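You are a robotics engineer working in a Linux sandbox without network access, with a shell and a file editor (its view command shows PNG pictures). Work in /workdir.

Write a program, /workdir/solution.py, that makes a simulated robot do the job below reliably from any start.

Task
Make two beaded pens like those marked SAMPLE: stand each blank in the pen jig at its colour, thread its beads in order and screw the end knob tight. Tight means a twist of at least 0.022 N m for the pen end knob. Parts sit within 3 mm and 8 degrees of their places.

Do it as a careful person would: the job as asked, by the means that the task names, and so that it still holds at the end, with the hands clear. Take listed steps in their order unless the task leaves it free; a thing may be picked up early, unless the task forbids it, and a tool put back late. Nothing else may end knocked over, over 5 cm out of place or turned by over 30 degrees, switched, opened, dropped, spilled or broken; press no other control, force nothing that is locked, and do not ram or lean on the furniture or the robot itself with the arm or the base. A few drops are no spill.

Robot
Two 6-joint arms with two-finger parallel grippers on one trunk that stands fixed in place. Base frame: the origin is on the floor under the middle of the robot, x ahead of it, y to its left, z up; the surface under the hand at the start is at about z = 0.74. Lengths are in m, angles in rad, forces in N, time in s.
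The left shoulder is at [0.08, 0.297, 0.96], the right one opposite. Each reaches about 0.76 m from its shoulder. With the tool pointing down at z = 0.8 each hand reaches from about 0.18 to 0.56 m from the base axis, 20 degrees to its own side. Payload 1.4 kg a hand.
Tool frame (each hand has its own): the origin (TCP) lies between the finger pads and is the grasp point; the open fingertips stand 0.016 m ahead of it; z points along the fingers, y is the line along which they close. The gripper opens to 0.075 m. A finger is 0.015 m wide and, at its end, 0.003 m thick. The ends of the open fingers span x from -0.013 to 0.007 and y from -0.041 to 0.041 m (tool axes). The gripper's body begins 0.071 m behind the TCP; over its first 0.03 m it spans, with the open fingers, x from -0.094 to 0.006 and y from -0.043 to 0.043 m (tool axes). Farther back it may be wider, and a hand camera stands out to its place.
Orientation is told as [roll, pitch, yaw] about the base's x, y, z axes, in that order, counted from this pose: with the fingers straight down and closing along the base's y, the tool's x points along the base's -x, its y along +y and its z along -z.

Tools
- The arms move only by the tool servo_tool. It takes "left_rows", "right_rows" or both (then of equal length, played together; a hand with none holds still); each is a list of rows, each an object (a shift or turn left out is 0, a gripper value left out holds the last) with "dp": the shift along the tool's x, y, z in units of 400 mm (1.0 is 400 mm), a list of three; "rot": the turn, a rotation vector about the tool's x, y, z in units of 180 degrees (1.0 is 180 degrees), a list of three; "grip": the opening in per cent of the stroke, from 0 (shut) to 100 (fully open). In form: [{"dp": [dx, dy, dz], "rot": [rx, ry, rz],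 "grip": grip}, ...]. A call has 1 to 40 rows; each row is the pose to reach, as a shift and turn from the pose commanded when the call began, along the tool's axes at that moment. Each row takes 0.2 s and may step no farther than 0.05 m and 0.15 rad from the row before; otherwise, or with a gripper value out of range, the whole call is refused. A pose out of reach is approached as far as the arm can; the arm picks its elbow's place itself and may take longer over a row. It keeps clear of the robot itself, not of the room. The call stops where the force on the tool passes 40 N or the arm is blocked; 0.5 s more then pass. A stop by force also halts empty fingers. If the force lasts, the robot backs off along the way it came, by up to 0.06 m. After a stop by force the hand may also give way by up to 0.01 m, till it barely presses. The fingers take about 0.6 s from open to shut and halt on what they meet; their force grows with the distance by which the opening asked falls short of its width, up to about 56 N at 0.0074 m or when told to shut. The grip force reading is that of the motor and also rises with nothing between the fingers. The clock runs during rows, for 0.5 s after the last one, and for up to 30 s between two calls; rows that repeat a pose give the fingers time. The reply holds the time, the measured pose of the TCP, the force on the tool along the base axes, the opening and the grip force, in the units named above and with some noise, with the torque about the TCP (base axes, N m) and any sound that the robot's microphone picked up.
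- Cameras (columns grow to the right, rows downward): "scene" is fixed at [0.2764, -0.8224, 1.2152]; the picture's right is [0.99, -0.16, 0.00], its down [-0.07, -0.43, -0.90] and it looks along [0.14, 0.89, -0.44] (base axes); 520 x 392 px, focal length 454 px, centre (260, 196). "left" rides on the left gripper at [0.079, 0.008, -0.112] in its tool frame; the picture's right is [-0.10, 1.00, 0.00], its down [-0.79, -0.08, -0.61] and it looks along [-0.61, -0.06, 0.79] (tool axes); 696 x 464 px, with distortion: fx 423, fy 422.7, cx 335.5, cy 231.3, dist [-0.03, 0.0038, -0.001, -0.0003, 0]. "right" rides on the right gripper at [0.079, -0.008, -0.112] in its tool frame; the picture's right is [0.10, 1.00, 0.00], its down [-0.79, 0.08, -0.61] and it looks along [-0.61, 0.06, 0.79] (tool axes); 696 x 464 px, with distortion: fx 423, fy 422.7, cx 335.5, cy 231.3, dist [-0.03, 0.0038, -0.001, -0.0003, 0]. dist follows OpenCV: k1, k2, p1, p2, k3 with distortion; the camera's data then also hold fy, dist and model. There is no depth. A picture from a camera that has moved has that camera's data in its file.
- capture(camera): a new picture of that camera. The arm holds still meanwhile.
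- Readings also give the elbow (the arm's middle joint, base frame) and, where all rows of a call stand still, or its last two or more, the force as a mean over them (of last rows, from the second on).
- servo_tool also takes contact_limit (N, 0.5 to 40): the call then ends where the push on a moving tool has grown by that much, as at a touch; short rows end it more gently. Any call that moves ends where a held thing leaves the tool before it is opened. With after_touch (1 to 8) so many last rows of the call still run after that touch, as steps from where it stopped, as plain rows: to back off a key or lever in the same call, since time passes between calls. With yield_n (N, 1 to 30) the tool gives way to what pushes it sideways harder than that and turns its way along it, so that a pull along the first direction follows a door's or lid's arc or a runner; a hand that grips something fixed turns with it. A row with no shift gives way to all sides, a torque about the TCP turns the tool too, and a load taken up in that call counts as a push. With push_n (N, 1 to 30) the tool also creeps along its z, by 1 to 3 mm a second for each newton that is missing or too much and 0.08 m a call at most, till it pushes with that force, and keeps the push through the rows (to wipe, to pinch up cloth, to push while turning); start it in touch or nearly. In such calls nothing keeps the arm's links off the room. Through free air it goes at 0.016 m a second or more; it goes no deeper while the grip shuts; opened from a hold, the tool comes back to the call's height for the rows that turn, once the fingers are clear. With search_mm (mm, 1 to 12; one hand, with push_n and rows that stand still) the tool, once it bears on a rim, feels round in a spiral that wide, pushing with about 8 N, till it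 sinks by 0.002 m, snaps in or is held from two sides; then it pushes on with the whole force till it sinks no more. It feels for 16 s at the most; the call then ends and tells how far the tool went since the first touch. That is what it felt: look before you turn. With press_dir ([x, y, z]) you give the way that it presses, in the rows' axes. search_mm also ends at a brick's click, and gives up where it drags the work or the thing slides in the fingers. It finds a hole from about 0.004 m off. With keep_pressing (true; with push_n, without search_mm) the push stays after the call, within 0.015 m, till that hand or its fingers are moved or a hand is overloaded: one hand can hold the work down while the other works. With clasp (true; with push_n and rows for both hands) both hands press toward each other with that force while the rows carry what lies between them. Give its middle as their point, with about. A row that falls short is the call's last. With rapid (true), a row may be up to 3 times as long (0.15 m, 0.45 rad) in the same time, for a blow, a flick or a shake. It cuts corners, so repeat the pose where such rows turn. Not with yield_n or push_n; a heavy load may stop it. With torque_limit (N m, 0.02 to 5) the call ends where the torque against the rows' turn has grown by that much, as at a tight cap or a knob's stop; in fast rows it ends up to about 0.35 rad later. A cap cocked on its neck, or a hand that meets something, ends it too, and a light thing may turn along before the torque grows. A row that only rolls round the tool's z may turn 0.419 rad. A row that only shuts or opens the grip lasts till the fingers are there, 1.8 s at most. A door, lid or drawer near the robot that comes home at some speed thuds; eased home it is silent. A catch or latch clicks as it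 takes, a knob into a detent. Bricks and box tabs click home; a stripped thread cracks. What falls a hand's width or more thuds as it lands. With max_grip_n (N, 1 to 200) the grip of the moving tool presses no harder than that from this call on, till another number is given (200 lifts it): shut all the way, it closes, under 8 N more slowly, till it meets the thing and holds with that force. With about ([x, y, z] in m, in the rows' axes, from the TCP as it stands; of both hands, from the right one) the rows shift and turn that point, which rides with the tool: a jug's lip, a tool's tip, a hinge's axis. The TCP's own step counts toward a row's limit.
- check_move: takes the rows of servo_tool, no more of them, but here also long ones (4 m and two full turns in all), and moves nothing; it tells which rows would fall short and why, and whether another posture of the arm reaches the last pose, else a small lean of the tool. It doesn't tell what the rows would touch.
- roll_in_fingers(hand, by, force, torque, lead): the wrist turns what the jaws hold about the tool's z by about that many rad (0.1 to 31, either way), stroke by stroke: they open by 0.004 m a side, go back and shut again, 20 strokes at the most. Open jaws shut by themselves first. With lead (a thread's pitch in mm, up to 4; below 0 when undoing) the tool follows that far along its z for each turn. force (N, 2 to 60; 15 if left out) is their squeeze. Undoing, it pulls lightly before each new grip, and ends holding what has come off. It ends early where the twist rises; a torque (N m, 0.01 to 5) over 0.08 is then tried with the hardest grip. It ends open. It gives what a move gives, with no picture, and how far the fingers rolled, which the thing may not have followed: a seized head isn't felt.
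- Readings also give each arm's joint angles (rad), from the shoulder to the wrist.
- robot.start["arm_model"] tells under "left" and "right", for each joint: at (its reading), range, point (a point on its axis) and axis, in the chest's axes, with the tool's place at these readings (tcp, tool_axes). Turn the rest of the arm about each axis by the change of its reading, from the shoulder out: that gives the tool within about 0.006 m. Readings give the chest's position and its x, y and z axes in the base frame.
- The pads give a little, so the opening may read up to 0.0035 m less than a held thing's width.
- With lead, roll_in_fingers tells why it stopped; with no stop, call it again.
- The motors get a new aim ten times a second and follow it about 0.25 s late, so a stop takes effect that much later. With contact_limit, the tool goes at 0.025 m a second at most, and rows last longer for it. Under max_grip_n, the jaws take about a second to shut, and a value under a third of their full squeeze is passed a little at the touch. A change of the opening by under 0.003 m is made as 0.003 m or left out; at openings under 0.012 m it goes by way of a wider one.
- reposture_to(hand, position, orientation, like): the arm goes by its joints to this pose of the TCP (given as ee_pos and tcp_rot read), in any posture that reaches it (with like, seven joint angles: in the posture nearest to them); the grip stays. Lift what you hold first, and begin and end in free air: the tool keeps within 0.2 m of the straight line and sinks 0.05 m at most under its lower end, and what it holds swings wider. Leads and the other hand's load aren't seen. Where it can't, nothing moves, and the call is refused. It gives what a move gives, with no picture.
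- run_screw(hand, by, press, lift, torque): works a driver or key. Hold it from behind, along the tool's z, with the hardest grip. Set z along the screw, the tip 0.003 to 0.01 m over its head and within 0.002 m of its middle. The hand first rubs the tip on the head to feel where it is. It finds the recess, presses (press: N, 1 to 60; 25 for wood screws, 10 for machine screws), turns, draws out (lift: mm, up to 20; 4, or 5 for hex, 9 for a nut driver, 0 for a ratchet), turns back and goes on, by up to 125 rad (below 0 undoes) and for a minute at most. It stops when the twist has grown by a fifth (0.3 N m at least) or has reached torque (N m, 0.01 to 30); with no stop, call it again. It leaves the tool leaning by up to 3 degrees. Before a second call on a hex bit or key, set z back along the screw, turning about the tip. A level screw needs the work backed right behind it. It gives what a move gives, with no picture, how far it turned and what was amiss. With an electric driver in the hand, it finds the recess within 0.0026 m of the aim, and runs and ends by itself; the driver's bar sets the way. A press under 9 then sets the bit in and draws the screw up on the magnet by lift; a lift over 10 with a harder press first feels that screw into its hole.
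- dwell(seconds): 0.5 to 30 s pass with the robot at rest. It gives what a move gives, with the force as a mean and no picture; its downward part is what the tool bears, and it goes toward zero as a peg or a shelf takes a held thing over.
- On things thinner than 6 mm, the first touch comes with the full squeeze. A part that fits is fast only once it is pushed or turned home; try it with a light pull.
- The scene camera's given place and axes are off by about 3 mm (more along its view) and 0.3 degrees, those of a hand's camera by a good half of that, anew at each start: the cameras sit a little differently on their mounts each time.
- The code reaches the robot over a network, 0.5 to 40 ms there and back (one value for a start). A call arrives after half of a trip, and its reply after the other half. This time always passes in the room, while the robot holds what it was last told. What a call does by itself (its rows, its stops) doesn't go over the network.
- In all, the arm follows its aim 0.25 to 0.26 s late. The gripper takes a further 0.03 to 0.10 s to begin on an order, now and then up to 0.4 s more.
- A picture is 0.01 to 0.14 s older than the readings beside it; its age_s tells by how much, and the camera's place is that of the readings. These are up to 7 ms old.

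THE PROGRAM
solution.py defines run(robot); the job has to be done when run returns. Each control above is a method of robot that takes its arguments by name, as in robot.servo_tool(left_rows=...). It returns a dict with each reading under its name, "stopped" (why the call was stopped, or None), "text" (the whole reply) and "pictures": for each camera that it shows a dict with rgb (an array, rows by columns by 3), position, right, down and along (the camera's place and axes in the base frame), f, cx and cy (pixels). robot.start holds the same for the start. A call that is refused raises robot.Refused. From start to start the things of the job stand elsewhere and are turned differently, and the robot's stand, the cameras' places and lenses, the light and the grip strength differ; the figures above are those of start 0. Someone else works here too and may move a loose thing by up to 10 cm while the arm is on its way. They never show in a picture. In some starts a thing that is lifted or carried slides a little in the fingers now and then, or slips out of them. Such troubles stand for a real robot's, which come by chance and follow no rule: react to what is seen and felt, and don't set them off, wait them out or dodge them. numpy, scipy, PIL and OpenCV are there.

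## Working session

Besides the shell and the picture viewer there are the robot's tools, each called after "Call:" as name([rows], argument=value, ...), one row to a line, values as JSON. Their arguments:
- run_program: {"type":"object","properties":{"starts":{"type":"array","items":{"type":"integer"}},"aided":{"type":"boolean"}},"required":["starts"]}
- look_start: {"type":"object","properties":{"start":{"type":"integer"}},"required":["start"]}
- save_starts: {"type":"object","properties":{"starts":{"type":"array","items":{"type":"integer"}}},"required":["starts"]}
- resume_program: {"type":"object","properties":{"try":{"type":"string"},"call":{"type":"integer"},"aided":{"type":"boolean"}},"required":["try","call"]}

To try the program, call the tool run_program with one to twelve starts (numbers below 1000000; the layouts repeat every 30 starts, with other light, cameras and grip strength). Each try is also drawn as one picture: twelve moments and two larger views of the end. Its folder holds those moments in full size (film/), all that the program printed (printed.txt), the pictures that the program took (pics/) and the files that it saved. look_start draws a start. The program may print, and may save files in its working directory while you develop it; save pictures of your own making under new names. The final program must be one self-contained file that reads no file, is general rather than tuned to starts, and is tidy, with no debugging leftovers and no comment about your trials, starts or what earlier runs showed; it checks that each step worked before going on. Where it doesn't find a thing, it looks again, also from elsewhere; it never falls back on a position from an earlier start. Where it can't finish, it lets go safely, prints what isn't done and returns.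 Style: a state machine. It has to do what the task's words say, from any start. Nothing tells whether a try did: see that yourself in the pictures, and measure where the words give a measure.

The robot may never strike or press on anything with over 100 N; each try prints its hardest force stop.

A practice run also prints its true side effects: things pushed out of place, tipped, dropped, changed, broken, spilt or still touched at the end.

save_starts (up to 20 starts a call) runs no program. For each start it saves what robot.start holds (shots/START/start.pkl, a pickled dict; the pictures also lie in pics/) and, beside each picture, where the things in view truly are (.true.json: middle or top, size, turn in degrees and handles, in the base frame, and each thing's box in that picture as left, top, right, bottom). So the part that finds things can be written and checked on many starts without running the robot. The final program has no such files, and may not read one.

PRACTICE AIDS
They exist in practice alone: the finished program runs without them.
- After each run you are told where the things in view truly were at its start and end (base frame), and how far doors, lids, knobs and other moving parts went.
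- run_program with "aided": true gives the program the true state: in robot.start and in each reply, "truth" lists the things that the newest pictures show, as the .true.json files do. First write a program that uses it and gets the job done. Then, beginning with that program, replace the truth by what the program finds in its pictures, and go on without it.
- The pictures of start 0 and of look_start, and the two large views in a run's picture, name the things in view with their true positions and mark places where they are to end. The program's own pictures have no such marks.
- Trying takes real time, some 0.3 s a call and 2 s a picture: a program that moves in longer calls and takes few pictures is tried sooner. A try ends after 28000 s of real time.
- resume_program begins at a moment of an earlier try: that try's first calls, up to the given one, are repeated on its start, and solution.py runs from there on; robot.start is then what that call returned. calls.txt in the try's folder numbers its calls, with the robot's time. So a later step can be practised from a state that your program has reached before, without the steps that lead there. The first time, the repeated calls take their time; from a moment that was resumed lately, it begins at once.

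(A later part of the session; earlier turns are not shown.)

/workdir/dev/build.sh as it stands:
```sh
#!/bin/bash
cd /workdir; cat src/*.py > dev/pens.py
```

```bash
cd /workdir; ls; ls src dev; wc -l src/*; sh dev/build.sh; cp dev/pens.py solution.py; cat src/80_job*
```

```text
dev
pics
runs
shots
solution.py
src
src_bak_038
src_bak_039
src_bak_040
src_bak_043
src_bak_049
src_bak_051
src_bak_055
src_bak_056
start0
tmp
dev:
__pycache__
base.py
build.sh
collect2.py
collect3.py
collect4.py
crop.py
data.py
drift.py
ed.py
errs.py
errs2.py
exp_knob.py
go.sh
kfit.py
knob1.py
knobset.py
koff.py
lg.sh
lint.py
m.py
mont.py
ov.py
pens.py
picks.py
pm.py
pnp.py
pnp2.py
recon.py
reheld.py
sfm.py
sfm2.py
sfm2show.py
t1.py
tfirst.py
tfix.py
tknob.py
tloc.py
tlook.py
tloose.py
tplan.py
tplan2.py
tplan3.py
tplan4.py
trace_dev.py
trod.py
tsample.py
tsample2.py
tsample3.py
tscene.py
tside.py
tspot.py
tspot2.py
tsurvey.py
ttip.py
ttip2.py
ttip3.py
why.py
xp.py
zig.py

src:
00_head.py
10_geom.py
20_arm.py
30_rig.py
40_calib.py
50_parts.py
60_scene.py
70_plan.py
75_look.py
80_job.py
    40 src/00_head.py
   101 src/10_geom.py
   235 src/20_arm.py
   339 src/30_rig.py
   134 src/40_calib.py
   302 src/50_parts.py
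   405 src/60_scene.py
   281 src/70_plan.py
   140 src/75_look.py
   652 src/80_job.py
  2629 total

# ---------------------------------------------------------------- the job

PATIENCE = 5            # setbacks of one step before its pen is given up
SQUEEZE = 18.0
ROD_SLOPES = (-8, 3, 14, 26)        # degrees, at which the rod's tip is best watched
NUDGES = np.array([0, 0, 1.2, -1.2, 2.4, -2.4]) * MM        # how far ahead of the rod to aim, one try after the other
TWIST = 0.045           # N m at which a stroke on the knob ends; tight is 0.022


class State(enum.Enum):
    SURVEY = 'survey'
    CHOOSE = 'choose'
    INSPECT = 'inspect'
    SEARCH = 'search'
    PICK = 'pick'
    SET_DOWN = 'set_down'
    STAND = 'stand'
    THREAD = 'thread'
    START_KNOB = 'start_knob'
    TEST_KNOB = 'test_knob'
    TIGHTEN = 'tighten'
    RECOVER = 'recover'
    FINISH = 'finish'
    DONE = 'done'


class Job:
    """The state machine. Each state is a method that returns the next state or raises a Setback."""

    def __init__(self, robot):
        self.rig = Rig(robot)
        self.scene = Scene()
        self.planner = Planner(self.rig, self.scene)
        self.state = State.SURVEY
        self.recipes = {}       # what each sample bears, from the collar up
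        self.tight = set()
        self.setbacks = collections.Counter()
        self.step = None        # the pen in work, and how many parts it has; -1 before its blank stands
        self.part = None        # the loose part that is to be picked
        self.hand = None
        self.held = None        # the part in that hand: its pose in tool axes, the end that goes first at -z
        self.facing = None      # the tool's axes for bringing it to the jig
        self.exits = {}         # the shift that takes a hand out of a narrow place
        self.tours = 0
        self.searched = False   # the nooks have been looked into since the last survey
        self.errands = []       # parts that have to be moved away from the jig while it is empty, each with its step
        self.retried = False    # the held part has had its second go at the jig
        self.misses = 0         # how often the held knob has missed the thread
        self.seated = None      # the tool's pose with the held knob on the rod, while the pen may hang on it

    def advance(self):
        try:
            self.state = getattr(self, self.state.value)()
        except (Setback, self.rig.robot.Refused) as trouble:
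            print(f'{self.state.value}: {trouble}')
            self.setbacks[self.step] += 1
            hopeless = self.setbacks[self.step] > PATIENCE + 2 or self.setbacks[None] >= PATIENCE
            self.state = State.FINISH if hopeless else State.RECOVER

    # ------------------------------------------------------------ states

    def survey(self):
        """Look the table over with both hands; the first time, also calibrate and read the samples."""
        rig, scene = self.rig, self.scene
        views = self.tour()
        if not self.recipes:
            calibrate(rig.hands, views)
            scene.find_fixtures(views)
        scene.find_loose(views)
        self.searched = False
        if not self.recipes:
            self.recipes = {name: scene.read_sample(name, self.look_at(origin + 0.075 * UP, (10, 22), (0.2, 0.25, 0.3)) + views)
                            + [KNOB] for name, origin in scene.samples.items()}
        steps = {kind: (name, recipe.index(kind)) for name, recipe in self.recipes.items() for kind in recipe}
        self.errands = [(part, steps[part.kind]) for part in scene.parts
                        if not scene.pens and part.kind in steps and self.setbacks[steps[part.kind]] < 2
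                        and self.planner.hemmed_in(part, steps[part.kind][0], self.recipes)]
        return State.CHOOSE

    def choose(self):
        """After the errands both blanks come first, then all beads, then the knobs."""
        self.part = None
        if self.errands:
            self.part, self.step = self.errands.pop()
            return State.INSPECT
        steps = [(name, self.scene.progress(name)) for name in BLANKS if name not in self.tight]
        steps = [step for step in steps if self.setbacks[step] < PATIENCE]
        if not steps:
            return State.FINISH

        def urgency(step):
            left = len(self.recipes[step[0]]) - step[1]
            return step[1] >= 0, left <= 1, self.setbacks[step], left

        self.step = min(steps, key=urgency)
        return State.TIGHTEN if self.step[1] == len(self.recipes[self.step[0]]) else State.INSPECT

    def inspect(self):
        """Look closely at the likeliest part till one proves to be of the wanted kind."""
        scene, kind = self.scene, self.wanted
        group = LOOKALIKES if kind in LOOKALIKES else (kind,)
        guesses = [part for part in scene.parts if part.kind is kind or part.kind in group and not part.checked]
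        if not guesses:
            if self.setbacks[self.step] and not (self.searched or kind.blank):
                return State.SEARCH
            raise Setback(f'no {kind.name} is in view')
        guess = max(guesses, key=lambda part: (part.kind is kind, part is self.part,
                                               part.quality + 0.5 * ((part.kind in PALE) == (kind in PALE))))
        focus, views = guess.pose.p + 0.02 * UP * (kind.blank and guess.upright), []
        for count in (2, 4):
            views = self.look_at(focus, (40, 28, 55, 70, 82), (0.17, 0.2, 0.24, 0.3), count, views)
            fits = [scene.locate_blank(guess, views)] if kind.blank else [scene.locate(k, guess.pose.p, views) for k in group]
            found = sorted(filter(None, fits), key=lambda part: -part.claim - 0.1 * (part.kind is guess.kind))
            if found and found[0].upright and all(rival.claim < found[0].claim - 0.2 for rival in found[1:]):
                break
        scene.parts.remove(guess)
        if not found:
            if guess.quality > 1.0:
                raise Setback(f'the {guess.kind.name} is no longer where it was')
            return State.INSPECT
        self.part = found[0]
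        self.part.checked = True
        scene.parts.append(self.part)
        return State.PICK if self.part.kind is kind else State.INSPECT

    def search(self):
        """Look for the wanted part on and around the blocks, till it shows clearly."""
        scene, kind, found = self.scene, self.wanted, []
        for places in scene.nooks(kind):
            with contextlib.suppress(NoView):
                views = self.look_at(places.mean(0), (55, 40, 70, 82), (0.2, 0.24, 0.3))
                found += distinct(scene.locate(kind, place, views) for place in places)
            if any(part.quality > 1.25 for part in found):
                break
        scene.parts += distinct(found)
        self.searched = True
        return State.INSPECT

    def pick(self):
        rig, scene, part = self.rig, self.scene, self.part
        grasp, entry = self.approach(part)
        hand = self.hand = grasp.hand
        hold = Pose(np.zeros(3), part.pose.R).inverse() @ grasp.pose
        views = [rig.look(hand.name)]
        solids, height = scene.tall_solids(part), scene.seat(part)[2]
        self.exits[hand] = entry
        rig.settle(hand, (follow_loose(part, views, solids, height) @ hold).shifted(0.022 * UP), 0.0015, 0.008, 1)
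        views.append(rig.look(hand.name))
        part.pose = follow_loose(part, views, solids, height)
        rise = 0.0
        for _ in range(3):
            for _ in range(3):
                goal = rig.settle(hand, (part.pose @ hold).shifted(rise * UP), 0.0008, 0.012, 4)
                views.append(rig.look(hand.name))
                aimed, part.pose = part.pose, follow_loose(part, views, solids, height)
                if norm(part.pose.p - aimed.p) < 0.002:
                    break
            surplus = (hand.pose.apply(GRIP) - goal.apply(GRIP))[2]
            if surplus > 0.0012:
                rig.glide(hand, hand.aim.shifted(-surplus * UP), step=0.002)
            rig.relax(hand)
            rig.grip(hand, 0, max_grip_n=SQUEEZE)
            excess = hand.gap + 0.8 * MM - grasp.width
            outward = (hand.pose.local(part.pose.p) - hold.inverse().p)[::2].max() * (not part.kind.blank)
            if abs(excess) < 0.0018 and outward < 0.0045 + 0.5 * rise + 0.0005 * self.setbacks[self.step]:
                break
            rig.grip(hand, grasp.gap)
            rise += 0.002 * (excess > 0.0018)       # something low was caught as well
            views.clear()
        else:
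            raise Setback(f'the fingers did not close on the {part.kind.name} as expected')
        scene.parts.remove(part)
        seat = squared_up(part.kind, hand.pose.inverse() @ part.pose)
        self.take(Part(part.kind, Pose(seat.p, seat.R @ rot_x(math.pi * (grasp.end > 0)))))
        self.exits[hand] = lift_of(part) * UP
        self.withdraw(hand)
        self.retried, self.misses = False, 0
        self.check_hold([rig.look(hand.name)])
        return self.onward()

    def set_down(self):
        """Rest the held part on the table, to be grasped anew."""
        rig, hand = self.rig, self.hand
        pose, placed = self.planner.set_down(hand, self.held, self.name)
        self.park(rig.other(hand))
        self.go(hand, pose.shifted(0.04 * UP))
        rig.settle(hand, pose.shifted(0.007 * UP), 0.002, tries=2)
        self.exits[hand] = 0.05 * UP
        rig.glide(hand, hand.aim.shifted(-0.009 * UP), step=0.002)
        self.let_go()
        self.scene.parts.append(placed)
        self.setbacks[self.step] += 0.5
        return State.CHOOSE

    def stand(self):
        """Stand the held blank in the jig."""
        rig, scene, hand, name = self.rig, self.scene, self.hand, self.name
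        hole = scene.holes[name]
        depth = JIG_TOP - STANDING - BLANK_FOOT
        posts = self.bring(hole, depth, hole + 0.035 * UP, (25, 38))
        for height in (0.01, 0.007, 0.007):
            rig.settle(hand, self.hover(hole, height), 0.001, tries=4)
            side = self.watch(posts)[1]
            hole = find_marks([RINGS[name]], scene.holes[name], [side], [self.outline], across(side, hole)).pose.p
            if norm((self.foot - hole)[:2]) < 0.002 and angle_between(hand.pose.R @ self.held.axis, UP) < 2.5 * DEG:
                break
        self.exits[hand] = 0.07 * UP
        rig.glide(hand, self.sunk(hole, depth + 0.003), step=0.004, contact_limit=22)
        if hole[2] - self.foot[2] < depth - 0.015:
            raise Setback(f'the {name} blank did not go into the jig')
        scene.pens[name] = []
        self.exits[hand] = -BACK_OFF * ahead(self.facing) + 0.01 * UP
        self.let_go()
        return self.check_pen()

    def thread(self):
        """Put the held bead on the rod, take it well down and let it slide the rest of the way."""
        rig, hand = self.rig, self.hand
        tip = self.scene.on_axis(self.name, TIP)
        posts = self.bring(tip, self.descent, tip, ROD_SLOPES)
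        for attempt, nudge in enumerate(NUDGES):
            if attempt % 2:
                any(posts)      # watch from another side, if there is one
            tip = self.line_up(tip, posts, 0.0035, nudge)
            if rig.glide(hand, self.sunk(tip, 0.0075), step=0.002):
                raise Setback(f'the {hand.name} hand was stopped at the rod')
            seen, quality = self.see_tip(tip, self.watch(posts, threaded=True), 0.005)
            if quality > 0.4 and tip[2] - self.foot[2] > 0.004 and norm((self.foot - seen)[:2]) < 0.0022:
                break
            rig.glide(hand, self.hover(tip, 0.022), step=0.005)
        else:
            raise Setback(f'the {self.held.kind.name} does not go on the rod')
        self.exits[hand] = 0.05 * UP
        rig.glide(hand, self.sunk(tip, self.descent), step=0.004)
        self.scene.pens[self.name].append(self.held.kind)
        self.exits[hand] = -BACK_OFF * ahead(self.facing) + 0.01 * UP
        self.let_go()
        return self.check_pen()

    def start_knob(self):
        """Set the held knob on the rod and give it a first turn."""
        rig, hand = self.rig, self.hand
        tip = self.scene.on_axis(self.name, TIP)
        tip = self.line_up(tip, self.bring(tip, self.descent, tip, ROD_SLOPES), 0.0055, NUDGES[self.misses % len(NUDGES)])
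        self.seated = self.sunk(tip, 0.0055)
        rig.glide(hand, self.seated, step=0.002)
        self.park(rig.other(hand))
        centre = (hand.pose @ self.held.pose).p
        yaws = headings_from(hand, hand.aim, centre, Space(self.scene.tall_solids(self.name)), self.planner.resting(hand))
        rig.send({hand: [hand.joints_for(hand.aim.turned(rot_z(yaw), centre), 0) for yaw in yaws]})
        self.seated = hand.aim
        return State.TEST_KNOB

    def test_knob(self):
        """Lift the knob a little: if it has taken the thread, the pen comes along, and the knob can be let go."""
        rig, hand, beads = self.rig, self.hand, self.scene.pens[self.name]

        def find_bead(*places):
            view = rig.look(hand.name)
            fits = [find_marks(beads[-1:], place, [view], [self.outline], across(view, place)) for place in places]
            return view, max(fits, key=lambda fit: fit.quality).pose.p

        rig.glide(hand, self.seated, step=0.002)
        low, (_, left) = hand.pose, find_bead(self.foot - (beads[-1].height / 2 + 0.004) * UP)
        for _ in range(6):
            if hand.pose.p[2] < low.p[2] + 0.006:
                rig.glide(hand, hand.aim.shifted(0.004 * UP), step=0.002)
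        lifted = hand.pose.apply(low.local(left))
        view, seen = find_bead(lifted, left)
        from_lifted, from_left = norm(view.project(np.array([lifted, left])) - view.project(seen))
        if lifted[2] - left[2] > 0.004 and from_left < from_lifted:
            self.seated, self.misses = None, self.misses + 1
            if self.misses % len(NUDGES):
                return State.START_KNOB
            raise Setback('the knob does not take the thread')
< truncated lines 378-435 >
... stopped = rig.send({hand: arc(first, last, 0.001)[1:]}, torque_limit=TWIST)
            yaw = first + wrap(heading(ahead(hand.aim.R)) - first)
            rig.grip(hand, 0.028)
            turned += max(first - yaw, 0.5)
            stops = stops + 1 if stopped and 'torque' in stopped and first - yaw < 0.7 * (first - last) else 0
        self.withdraw(hand)
        self.park(hand)
        rig.grip(rig.other(hand), 0.04)
        self.tight.add(name)
        return State.CHOOSE

    def recover(self):
        """Get the hands free, see what the pen in work still bears, and look the table over again."""
        rig = self.rig
        if self.held and self.hand.gap < 0.002:
            self.take(None)
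        if self.seated:
            return State.TEST_KNOB
        for hand in rig.hands:
            if not (self.held and hand is self.hand) and hand.gap < 0.022:
                rig.grip(hand, 0.034)
        for hand in rig.hands:
            self.withdraw(hand)
        if self.held:
            spent, self.retried = self.retried, self.setbacks[self.step] > 2 or not self.held.kind.blank
            return State.SET_DOWN if spent else self.onward()
        if self.step and KNOB not in self.scene.pens.get(self.name, [KNOB]):
            self.take_stock()
        return State.SURVEY

    def finish(self):
        """Put down what is still held and take the hands away."""
        for _ in range(3):
            for hand in self.rig.hands:
                with contextlib.suppress(Setback, self.rig.robot.Refused):
                    if self.seated:
                        self.test_knob()
                    self.park(hand)
                    if self.held and hand is self.hand:
                        self.set_down()
        return State.DONE

    def report(self):
        for name in BLANKS:
            if name not in self.scene.pens:
                print(f'Not done: the {name} blank does not stand in the jig.')
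            elif name not in self.tight:
                missing = ', '.join(kind.name for kind in self.recipes[name][len(self.scene.pens[name]):])
                print(f'Not done: the {name} pen ' + (f'lacks {missing}.' if missing else 'is not screwed tight.'))
            else:
                print(f'The {name} pen is done.')

    # ------------------------------------------------------------ moving

    @property
    def name(self):
        return self.step[0]

    @property
    def wanted(self):
        name, count = self.step
        return BLANKS[name] if count < 0 else self.recipes[name][count]

    def onward(self):
        """The state that comes next for the held part."""
        kind = self.held.kind
        self.facing = self.planner.facing(self.hand, self.held, self.name)
        if self.facing is None or not (kind.blank or self.name in self.scene.pens):
            return State.SET_DOWN
        return State.STAND if kind.blank else State.START_KNOB if kind is KNOB else State.THREAD

    def withdraw(self, hand):
        if hand in self.exits:
            shift = self.exits.pop(hand)
            poses = (hand.aim.shifted(share * shift) for share in np.linspace(0, 1, 8)[1:])
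            poses = list(itertools.takewhile(lambda pose: hand.joints_for(pose, 0.01) is not None, poses))
            stopped = poses and self.rig.glide(hand, *poses)
            if stopped:
                raise Setback(f'the {hand.name} hand was stopped: {stopped}')

    def travel(self, hand, q, gap=None):
        self.withdraw(hand)
        self.rig.anchor(hand)
        if norm(q - hand.told) > 0.002 and not self.rig.travel(hand, q, self.scene.space(), gap):
            raise Setback(f'no free way for the {hand.name} hand')

    def go(self, hand, pose, gap=None):
        self.travel(hand, hand.reach(pose), gap)

    def park(self, hand):
        self.travel(hand, hand.rest)
        self.rig.anchor(hand)

    def approach(self, part):
        """Bring open fingers near a part for the best grasp that the arms may reach; after setbacks, for another one.

        Returns the grasp and the shift that is left."""
        rig, grasps = self.rig, self.planner.grasps(part, self.name)
        tried = list(itertools.islice(grasps, int(self.setbacks[self.step] / 2)))
        for grasp in itertools.chain(itertools.islice(grasps, 6), tried):
            hand, pose = grasp.hand, grasp.pose.shifted(part.pose.p)
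            entry = 0.025 * UP - 0.05 * ahead(pose.R) if part.kind.blank and part.upright else 0.05 * UP
            self.park(rig.other(hand))
            self.withdraw(hand)
            rig.anchor(hand)
            if rig.travel(hand, hand.reach(pose.shifted(entry)), self.scene.space(), grasp.gap) and rig.allows(hand, [hand.reach(pose)]):
                return grasp, entry
        raise Setback(f'the fingers cannot get at the {part.kind.name}')

    def take(self, part):
        """Note what the working hand holds."""
        self.held, self.seated = part, None
        if part is None:
            self.hand.load = np.zeros((0, 4))
        elif part.kind.blank:
            self.hand.load = np.array([(*part.pose.apply(z * UP), 0.006) for z in np.arange(BLANK_FOOT + 0.005, BLANK_TIP, 0.009)])
        else:
            self.hand.load = np.array([(*part.pose.p, norm(part.kind.points).max())])

    def let_go(self):
        self.rig.grip(self.hand, self.hand.gap + 0.015)
        self.take(None)
        self.withdraw(self.hand)

    def hold_barrel(self, hand, hold):
        """Grip the pen's barrel, feeling for the depth at which the fingers reach it but miss the beads."""
        rig, blank = self.rig, BLANKS[self.name]
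        origin, forward = self.scene.on_axis(self.name, STANDING), ahead(hold.R)
        entry = 0.01 * UP - BACK_OFF * forward
        self.go(hand, hold.shifted(entry), 0.036)
        seen = find_marks([stub(blank)], origin, [rig.look(hand.name)], free=hold.R * [0, 1, 0]).pose.p
        hold = hold.shifted(seen - origin)
        self.exits[hand] = entry
        rig.glide(hand, hold.shifted(0.008 * UP), step=0.006)
        for _ in range(4):
            rig.settle(hand, hold, 0.001, 0.008, 3)
            rig.grip(hand, 0, max_grip_n=22)
            surplus = hand.gap + MM - 2 * blank.radius
            if abs(surplus) < 0.0012:
                return
            rig.grip(hand, 0.036)
            hold = hold.shifted(-math.copysign(0.003, surplus) * forward)
        raise Setback(f'the fingers did not close on the {self.name} barrel')

    # ------------------------------------------------------------ looking

    def tour(self):
        """Pictures from both hands along the survey poses, turned a little differently each round."""
        rig = self.rig
        if self.tours:
            for hand in rig.hands:
                self.park(hand)
        turn = (0, 6, -6)[self.tours % 3]
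        self.tours += 1

        def stop(hand, index):
            x, y, z, yaw, pitch, roll = SURVEY[(index + 7 * (hand is rig.right)) % len(SURVEY)]
            return hand.solve(Pose(np.array([x, y * hand.side, z]),
                                   attitude(*np.radians([(yaw + turn) * hand.side, pitch, roll * hand.side]))))

        views = []
        rig.move_together({rig.left: stop(rig.left, 0)}, {rig.left: FULL_GAP})
        for index in range(len(SURVEY)):
            if rig.move_together({hand: stop(hand, index) for hand in rig.hands}, dict.fromkeys(rig.hands, FULL_GAP)):
                raise Setback('a hand was stopped while looking round')
            views += [rig.look(hand.name) for hand in rig.hands]
        return views

    def look_at(self, point, slopes, ranges, count=2, views=()):
        """Pictures of a point from different sides, at these slopes (degrees) and ranges; the first of each is best."""
        rig = self.rig
        views = list(views)

        def merit(sight, reach):
            apart = min([angle_between(sight, point - view.camera.p) for view in views] + [1.2])
            return apart - 4 * reach - 0.8 * abs(math.asin(-sight[2]) - slopes[0] * DEG) if apart > 0.25 else None

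        for hand in sorted(rig.hands, key=lambda hand: -hand.side * point[1]):
            self.park(rig.other(hand))
            self.withdraw(hand)
            while len(views) < count:
                posts = rig.viewpoints(hand, point, self.scene.space(), merit, ranges, np.radians(slopes))
                if not any(self.visit(hand, posts)):
                    break
                views.append(rig.look(hand.name))
            if len(views) == count:
                break
        if not views:
            raise NoView('there is no place to look from')
        return views

    def visit(self, hand, posts):
        """Take a hand to one after the other of these viewpoints, skipping those near an earlier one; yields whether it got there."""
        self.rig.anchor(hand)
        tried = []
        for q in itertools.islice(posts, 300):
            eye = (hand.pose_at(q) @ hand.mount).p
            if len(tried) < 12 and all(norm(eye - old) > (0.07 if reached else 0.02) for old, reached in tried):
                tried.append((eye, self.rig.travel(hand, q, self.scene.space(), FULL_GAP, detours=0)))
                yield tried[-1][1]

    def check_hold(self, views, threaded=False):
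        if self.hand.gap < 0.002 or follow_held(self.held, self.hand, views, threaded).quality < 0.6 * self.held.kind.least:
            raise Setback(f'the {self.held.kind.name} is not held as it should be')

    def check_pen(self):
        """See with both hands that the last part is where it belongs."""
        views = [self.rig.look(hand.name) for hand in self.rig.hands]
        if not self.scene.shows_part(self.name, self.step[1], views):
            self.take_stock()
            if self.scene.progress(self.name) <= self.step[1]:
                raise Setback(f'the {self.wanted.name} is not on its place')
        return State.CHOOSE

    def take_stock(self):
        """Look closely at the pen in work and strike out what it does not bear."""
        scene, name = self.scene, self.name
        views = self.look_at(scene.on_axis(name, scene.stack_top(name) - 0.01), (12, 25), (0.19, 0.23, 0.28), 3)
        while name in scene.pens and scene.shows_part(name, len(scene.pens[name]) - 1, views) is False:
            if scene.pens[name]:
                scene.pens[name].pop()
            else:
                del scene.pens[name]

    # ------------------------------------------------------------ lining up

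    @property
    def lead(self):
        """The end of the held part that goes first, in tool axes."""
        kind = self.held.kind
        return self.held.pose.apply((BLANK_FOOT if kind.blank else -kind.height / 2) * UP)

    @property
    def foot(self):
        return self.hand.pose.apply(self.lead)

    @property
    def descent(self):
        """How far the hand takes a part down the rod."""
        return min(0.025, TIP - self.scene.stack_top(self.name) - 0.002)

    @property
    def outline(self):
        return (self.hand.pose @ self.held.pose).apply(self.held.kind.points)

    def hover(self, spot, height):
        """The tool pose at which the held part stands upright this high over a spot."""
        R = swing(self.facing @ self.held.axis, UP) @ self.facing
        return Pose(spot + height * UP - R @ self.lead, R)

    def sunk(self, spot, depth):
        """The aim that takes the held part straight down to this depth below a spot."""
        return self.hand.aim.shifted((spot[2] - self.foot[2] - depth) * UP)

    def bring(self, spot, depth, focus, slopes):
        """Carry the held part over a spot and set the other hand to watch it go down by depth. Returns further posts."""
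        rig, hand = self.rig, self.hand
        self.go(hand, self.hover(spot, 0.028))
        self.exits[hand] = 0.03 * UP
        tool = self.hover(spot, 0)
        outline = (tool @ self.held.pose).apply(self.held.kind.points)
        others = [hole for name, hole in self.scene.holes.items() if name != self.name] + list(self.scene.samples.values())

        def merit(sight, reach):
            finger = tool.apply(finger_corners(hand.gap, -np.sign(sight @ tool.R[:, 1]), 0, 2))
            sideways = np.cross(unit(level(sight)), UP)
            return (2.5 * min(share_in_view(outline, finger, sight), 0.6) + 2 * min(abs(sideways @ ahead(tool.R)), 0.75)
                    + 25 * min(0.025, *(abs(sideways @ (pen - spot)) for pen in others)) - 5 * reach)

        work = [tool.shifted(rise * UP - back * ahead(tool.R))
                for rise, back in ((0, 0), (0.028, 0), (-depth, 0), (0.01 - depth, BACK_OFF))]
        posts = rig.viewpoints(rig.other(hand), focus, self.scene.space(), merit, (0.2, 0.24, 0.28, 0.34), np.radians(slopes), work)
        posts = (reached and rig.allows(hand, list(map(hand.reach, work))) for reached in self.visit(rig.other(hand), posts))
        if not any(posts):
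            raise Setback('there is no place to watch from')
        return posts

    def watch(self, posts, threaded=False):
        """The working hand's picture and the watching hand's, which has to show the fingertips; both correct the held part's pose."""
        rig, hand = self.rig, self.hand
        while True:
            own, side = rig.look(hand.name), rig.look(rig.other(hand).name)
            if side.inside(side.project(hand.pose.p), 20) and register(side, hand, self.outline):
                self.check_hold([own, side], threaded)
                return [own, side]
            if not any(posts):
                raise Setback(f'the {hand.name} hand is not seen from the side')

    def see_tip(self, tip, views, reach, rise=0.0):
        marks = rod_marks(self.scene.pens[self.name], TIP - self.scene.stack_top(self.name))
        return find_tip(marks, tip, views, self.outline, reach, rise)

    def line_up(self, tip, posts, height, nudge):
        """Bring the held part to a height over the rod, and ahead of it by a nudge. Returns where the rod's tip is seen."""
        rig, hand = self.rig, self.hand
        aside = nudge * ahead(self.facing)
        rig.settle(hand, self.hover(tip, 0.013), 0.002, 0.008, 2)
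        for spare in (2, 1, 0):
            seen, quality = self.see_tip(level(tip) + TIP * UP, self.watch(posts), 0.011, 0.006)
            if quality > 0.85 or not (spare and any(posts)):
                break
        if quality < 0.6:
            raise Setback(f'the rod of the {self.name} pen is not seen')
        tip = seen
        for _ in range(3):
            rig.settle(hand, self.hover(tip + aside, height), 0.0005)
            views = self.watch(posts)
            sightings = (self.see_tip(tip, views, reach) for reach in (0.003, 0.011))
            tip = next((seen for seen, quality in sightings if quality > 0.6), tip)
            if norm((self.foot - tip - aside)[:2]) < 0.0009:
                break
        return tip


def run(robot):
    job = Job(robot)
    while job.state is not State.DONE:
        job.advance()
    job.report()
```

```bash
cd /workdir; sed -n 268,335p src/80_job.py; cat src/75_look.py
```

```text
                rig.glide(hand, hand.aim.shifted(0.004 * UP), step=0.002)
        lifted = hand.pose.apply(low.local(left))
        view, seen = find_bead(lifted, left)
        from_lifted, from_left = norm(view.project(np.array([lifted, left])) - view.project(seen))
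        if lifted[2] - left[2] > 0.004 and from_left < from_lifted:
            self.seated, self.misses = None, self.misses + 1
            if self.misses % len(NUDGES):
                return State.START_KNOB
            raise Setback('the knob does not take the thread')
        rig.glide(hand, self.seated, step=0.002)
        self.exits[hand], thuds = 0.035 * UP, rig.thuds
        beads.append(KNOB)
        self.let_go()
        if rig.thuds > thuds:
            beads.pop()
            raise Setback('the knob fell off the rod')
        return State.CHOOSE

    def tighten(self):
        """One hand holds the barrel while the other turns the knob, stroke by stroke, till the twist ends two strokes."""
        rig, scene, name = self.rig, self.scene, self.name
        hand, pitch, first, last, hold = self.planner.screwing(name)
        self.park(hand)
        self.hold_barrel(rig.other(hand), hold)
        top = scene.pens[name][-2]
        marks = [lowered(top, 0.011 + top.height / 2), KNOB]
        centre = scene.on_axis(name, scene.stack_top(name, -1) + 0.011)
        centres = np.array([centre, centre])        # of the knob, as the hand finds it at the end and at the start of its stroke

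        def arc(start, end, rise, aside=0.0):
            yaws = np.linspace(start, end, math.ceil(abs(end - start) / YAW_STEP) + 1)
            points = np.transpose([np.interp(yaws, (last, first), column) for column in centres.T])
            return [hand.reach(holding(point + [0, aside, rise], attitude(yaw, pitch))) for yaw, point in zip(yaws, points)]

        def allowed(end):
            """The end of the stroke, drawn in to where the robot still lets the arms come."""
            paths = [arc(middle, end, rise, -0.006 * hand.side) for rise in (0, 0.03)]
            count = min(rig.playable(hand, path) for path in paths) - int(self.setbacks[self.step])
            return middle + (end - middle) * max(count - 1, 0) / (len(paths[0]) - 1)

        middle = (first + last) / 2
        self.go(hand, holding(centre + 0.03 * UP, attitude(middle, pitch)), 0.028)
        self.exits[hand] = 0.035 * UP
        first, last = allowed(first), allowed(last)
        if first - last < 0.4:
            raise Setback(f'no room to turn the knob of the {name} pen')
        points, sights = [], []
        for start, end in ((middle, last), (last, first)):
            if rig.send({hand: arc(start, end, 0.03) + arc(end, end, 0.02)}):
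                raise Setback(f'the {hand.name} hand was stopped over the knob')
            view = rig.look(hand.name)
            fit = find_marks(marks, centre, [view], free=across(view, centre), reach=0.011)
            points.append(fit.pose.p if fit.quality > 0.5 else centre)
            sights.append(points[-1] - view.camera.p)
        centres[:] = meeting(np.array(points), sights, centre)
        yaw, turned, stops = first, 0.0, 0
        while stops < 2:
            if turned > 24 * math.pi or rig.other(hand).gap < BLANKS[name].radius:
                raise Setback(f'the knob of the {name} pen does not get tight')
            rig.send({hand: arc(yaw, first, 0.005) + arc(first, first, 0.003) + arc(first, first, 0.001)})
            rig.grip(hand, 0, max_grip_n=SQUEEZE)
            if abs(hand.gap + 0.5 * MM - 2 * KNOB.radius) > 0.002:
                if hand.gap < 0.005 and not turned and self.setbacks[self.step]:
                    scene.pens[name].pop()
                rig.grip(hand, 0.028)
                raise Setback(f'the fingers did not close on the knob of the {name} pen')
            stopped = rig.send({hand: arc(first, last, 0.001)[1:]}, torque_limit=TWIST)
            yaw = first + wrap(heading(ahead(hand.aim.R)) - first)

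# ---------------------------------------------------------------- close looks

def across(view, point):
    """The two directions in which a picture shows a point move, as columns."""
    return swing(UP, point - view.camera.p) @ SIDEWAYS


def far_finger(view, tool):
    return 1 if tool.local(view.camera.p)[1] < 0 else -1


def register(view, hand, outline):
    """Shift a watching camera till the model of a hand's fingertips covers them. False if they do not show."""
    tool, gap = view.tools[hand.name]
    hidden = view.cover(2, but=[(hand.name, -1), (hand.name, 1)])
    patches = [Patch(view, tool, Kind('fingertip', BLACK, finger_corners(gap, sign, 0, 2), bores=(), cut=(-1,)),
                     hidden | view.mask([outline] * (sign == far_finger(view, tool)), 4), 0.014) for sign in (-1, 1)]
    fit = track(patches, tool, 0.01, trust=0.06, free=across(view, tool.p))
    view.shift(tool.p - fit.pose.p)
    return fit.score > 0.25


def near_cover(book, eye):
    """The cover of a book that is turned to an eye; the pale pages beside it may not show."""
    return dataclasses.replace(book, points=book.points[book.points[:, 1] * eye[1] > 0], bores=())


def follow_held(part, hand, views, threaded):
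    """Fit a part that a hand holds; its pose is given, and corrected, in the tool's axes.

    The hand's own picture comes first and fixes the line on which the part lies. A watching camera tells
    its place on that line, and is shifted by what is left over, so that it measures from the part itself."""
    tool, own = hand.pose, views[0]
    kind = dataclasses.replace(part.kind, bores=()) if threaded else part.kind
    pose = tool @ part.pose
    front = dataclasses.replace(kind, colour=ANY_COLOUR) if part.kind in PALE else kind
    side = dataclasses.replace(kind, colour=Contrast, ribbed=False) if kind.colour is WHITE else kind

    def refit(patches, pose, reach, trust, stretch=np.eye(3)):
        """Fit what one picture shows: a shift across its sight line and, of a blank, the lean about that line."""
        axes = patches[0].frame.R
        spin = heading(axes[:, 2] @ pose.R) * kind.blank
        return track(patches, Pose(pose.p, pose.R @ rot_z(spin)), reach, (0.05 * kind.blank, 0, 0), trust, stretch @ axes @ SIDEWAYS)

    patches = [Patch(own, pose, front, own.cover(1), 0.011)]
    fit = refit(patches, pose, 0.005, 0.15)
    pose = fit.pose
    for view in views[1:]:
        hidden = view.cover(1, but=[(hand.name, far_finger(view, tool))])
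        flat, ray = across(view, pose.p), unit(pose.p - own.camera.p)
        slant = flat @ flat.T @ ray
        stretch = np.eye(3) + (0.4 + 1.6 * kind.blank) * np.outer(slant, slant)
        shapes = [side] + [near_cover(side, pose.local(view.camera.p))] * (part.kind is BOOK)
        seen = refit([Patch(view, pose, shape, hidden, 0.013 + 0.01 * kind.blank) for shape in shapes], pose, 0.006, 0.08, stretch).pose
        pose = pose.turned(swing(pose.R[:, 2], seen.R[:, 2]), tool.apply(GRIP))
        offset = flat @ flat.T @ (seen.p - pose.p)
        slide = offset @ slant / (slant @ slant + 0.1)
        slide *= (0.6 + 0.4 * (abs(slide) > 0.004)) * (norm(offset - slide * slant) < 0.0012 + 0.4 * kind.blank * norm(offset))
        pose = pose.shifted(slide * ray)
        view.shift(slide * slant - offset)
        patches += [Patch(view, pose, shape, hidden, 0.011) for shape in shapes]
        pose = track(patches, pose, 0.001, trust=0.5).pose
    part.pose = tool.inverse() @ pose
    return fit


def squared_up(kind, pose):
    """A part's pose in tool axes once the pads have shut on it and turned it flat against them."""
    if kind.points is BALL:
        return pose.shifted([0, -pose.p[1], 0])
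    closing = pose.R[1]
    kept = np.eye(3)[abs(closing).argmax()] if kind.square or abs(closing[2]) > 0.7 else np.array([1, 1, 0])
    grip = pose.local(GRIP)[2] * UP * kind.blank
    pose = pose.turned(swing(pose.R @ (closing * kept), [0, 1, 0]), pose.apply(grip))
    return pose.shifted([0, -pose.apply(grip)[1], 0])


def share_in_view(outline, finger, sight):
    """How much of a held part shows beside the finger in front of it, seen along a sight line."""
    part, cover = (cv2.convexHull(np.float32(points @ swing(UP, sight)[:, :2] / MM)) for points in (outline, finger))
    return 1 - cv2.intersectConvexConvex(part, cover)[0] / cv2.contourArea(part)


def follow_loose(part, views, solids, height):
    """Fit a resting part again from the pictures of the hand that comes for it, if they show it.

    The nearest has the last word; along its sight line, the height at which the part should rest counts for half."""
    standing = part.kind.blank and part.upright
    kind = stub(part.kind) if standing else part.kind
    if kind is KNOB:        # it mirrors the dark fingers
        kind = dataclasses.replace(kind, colour=ANY_COLOUR)
    patches = patches_of(kind, part.pose.p, views, solids, margin=0.022)
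    if not patches:
        return part.pose
    tilt = 0 if part.upright else 0.08
    fit = track(patches, part.pose, 0.008, (tilt, tilt, 0.08 * kind.square), 0.12)
    near, far = (track(patches[:1], fit.pose, reach, trust=0.0009 / reach, free=patches[0].frame.R @ SIDEWAYS) for reach in (0.006, 0.018))
    near = far if far.quality > max(near.quality + 0.4, 1.0) else near
    if max(fit.quality, near.quality) < kind.least:
        raise Setback(f'the {kind.name} is no longer where it was')
    ray = patches[0].frame.R[:, 2]
    return near.pose.shifted(0.5 * ray * (height - near.pose.p[2]) * ray[2] / max(ray[2] ** 2, 0.3) * (not kind.blank))


def lowered(kind, drop):
    """A kind of part about an origin that lies so far above its middle."""
    return dataclasses.replace(kind, points=kind.points - drop * UP, bores=())


def rod_marks(beads, free):
    """What shows of a pen near the rod's tip, as kinds with their origin at that tip."""
    marks = [rod_piece(-length, 0, cut=(-1,)) for length in (min(free, 0.03), 0.005)]
    return marks + [lowered(kind, free + kind.height / 2) for kind in beads[-1:] if free < 0.012]


def find_tip(marks, tip, views, in_front, reach, rise):
    """The rod's tip, within reach beside and rise above or below a point, and how well the last view shows the rod there."""
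    beyond = rod_piece(0.0015, 0.006)
    patches = [[Patch(view, Pose(tip, NO_TURN), kind, view.cover(1) | view.mask([in_front], 2), reach + 0.006)
                for kind in [beyond] + marks] for view in views]

    def doubt(positions, rotations):
        goes_on = np.mean([np.maximum(own[0].match(positions, rotations)[0], 0) for own in patches], 0)
        return 0.4 * goes_on + 0.0006 / reach * np.log1p((norm(positions - tip) / (3 * MM)) ** 2 / 2)

    guesses = [pose for high in np.arange(-rise, rise + MM, 2 * MM) for pose in scatter(tip + high * UP, reach, MM)]
    pose = fit_pose([patch for own in patches for patch in own[1:]], guesses, np.diag([MM, MM, min(rise, MM)]), doubt=doubt).pose
    score, seen = np.mean([patch.match(pose.p[None], pose.R[None]) for patch in patches[-1][1:]], 0)
    return pose.p, score[0] / max(seen[0], 0.35)


def find_marks(marks, point, views, in_front=(), free=np.eye(3), reach=0.007):
    """Fit upright shapes that share one origin near a point; in_front are the corners of what may hide them."""
    prior = Pose(point, NO_TURN)
    patches = []
    for view in views:
        hidden = view.cover(1) | view.mask(in_front, 2)
        patches += [Patch(view, prior, kind, hidden, max(reach, 0.007) + 0.004) for kind in marks]
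    return track(patches, prior, reach, trust=0.0006 / reach, free=free)
```

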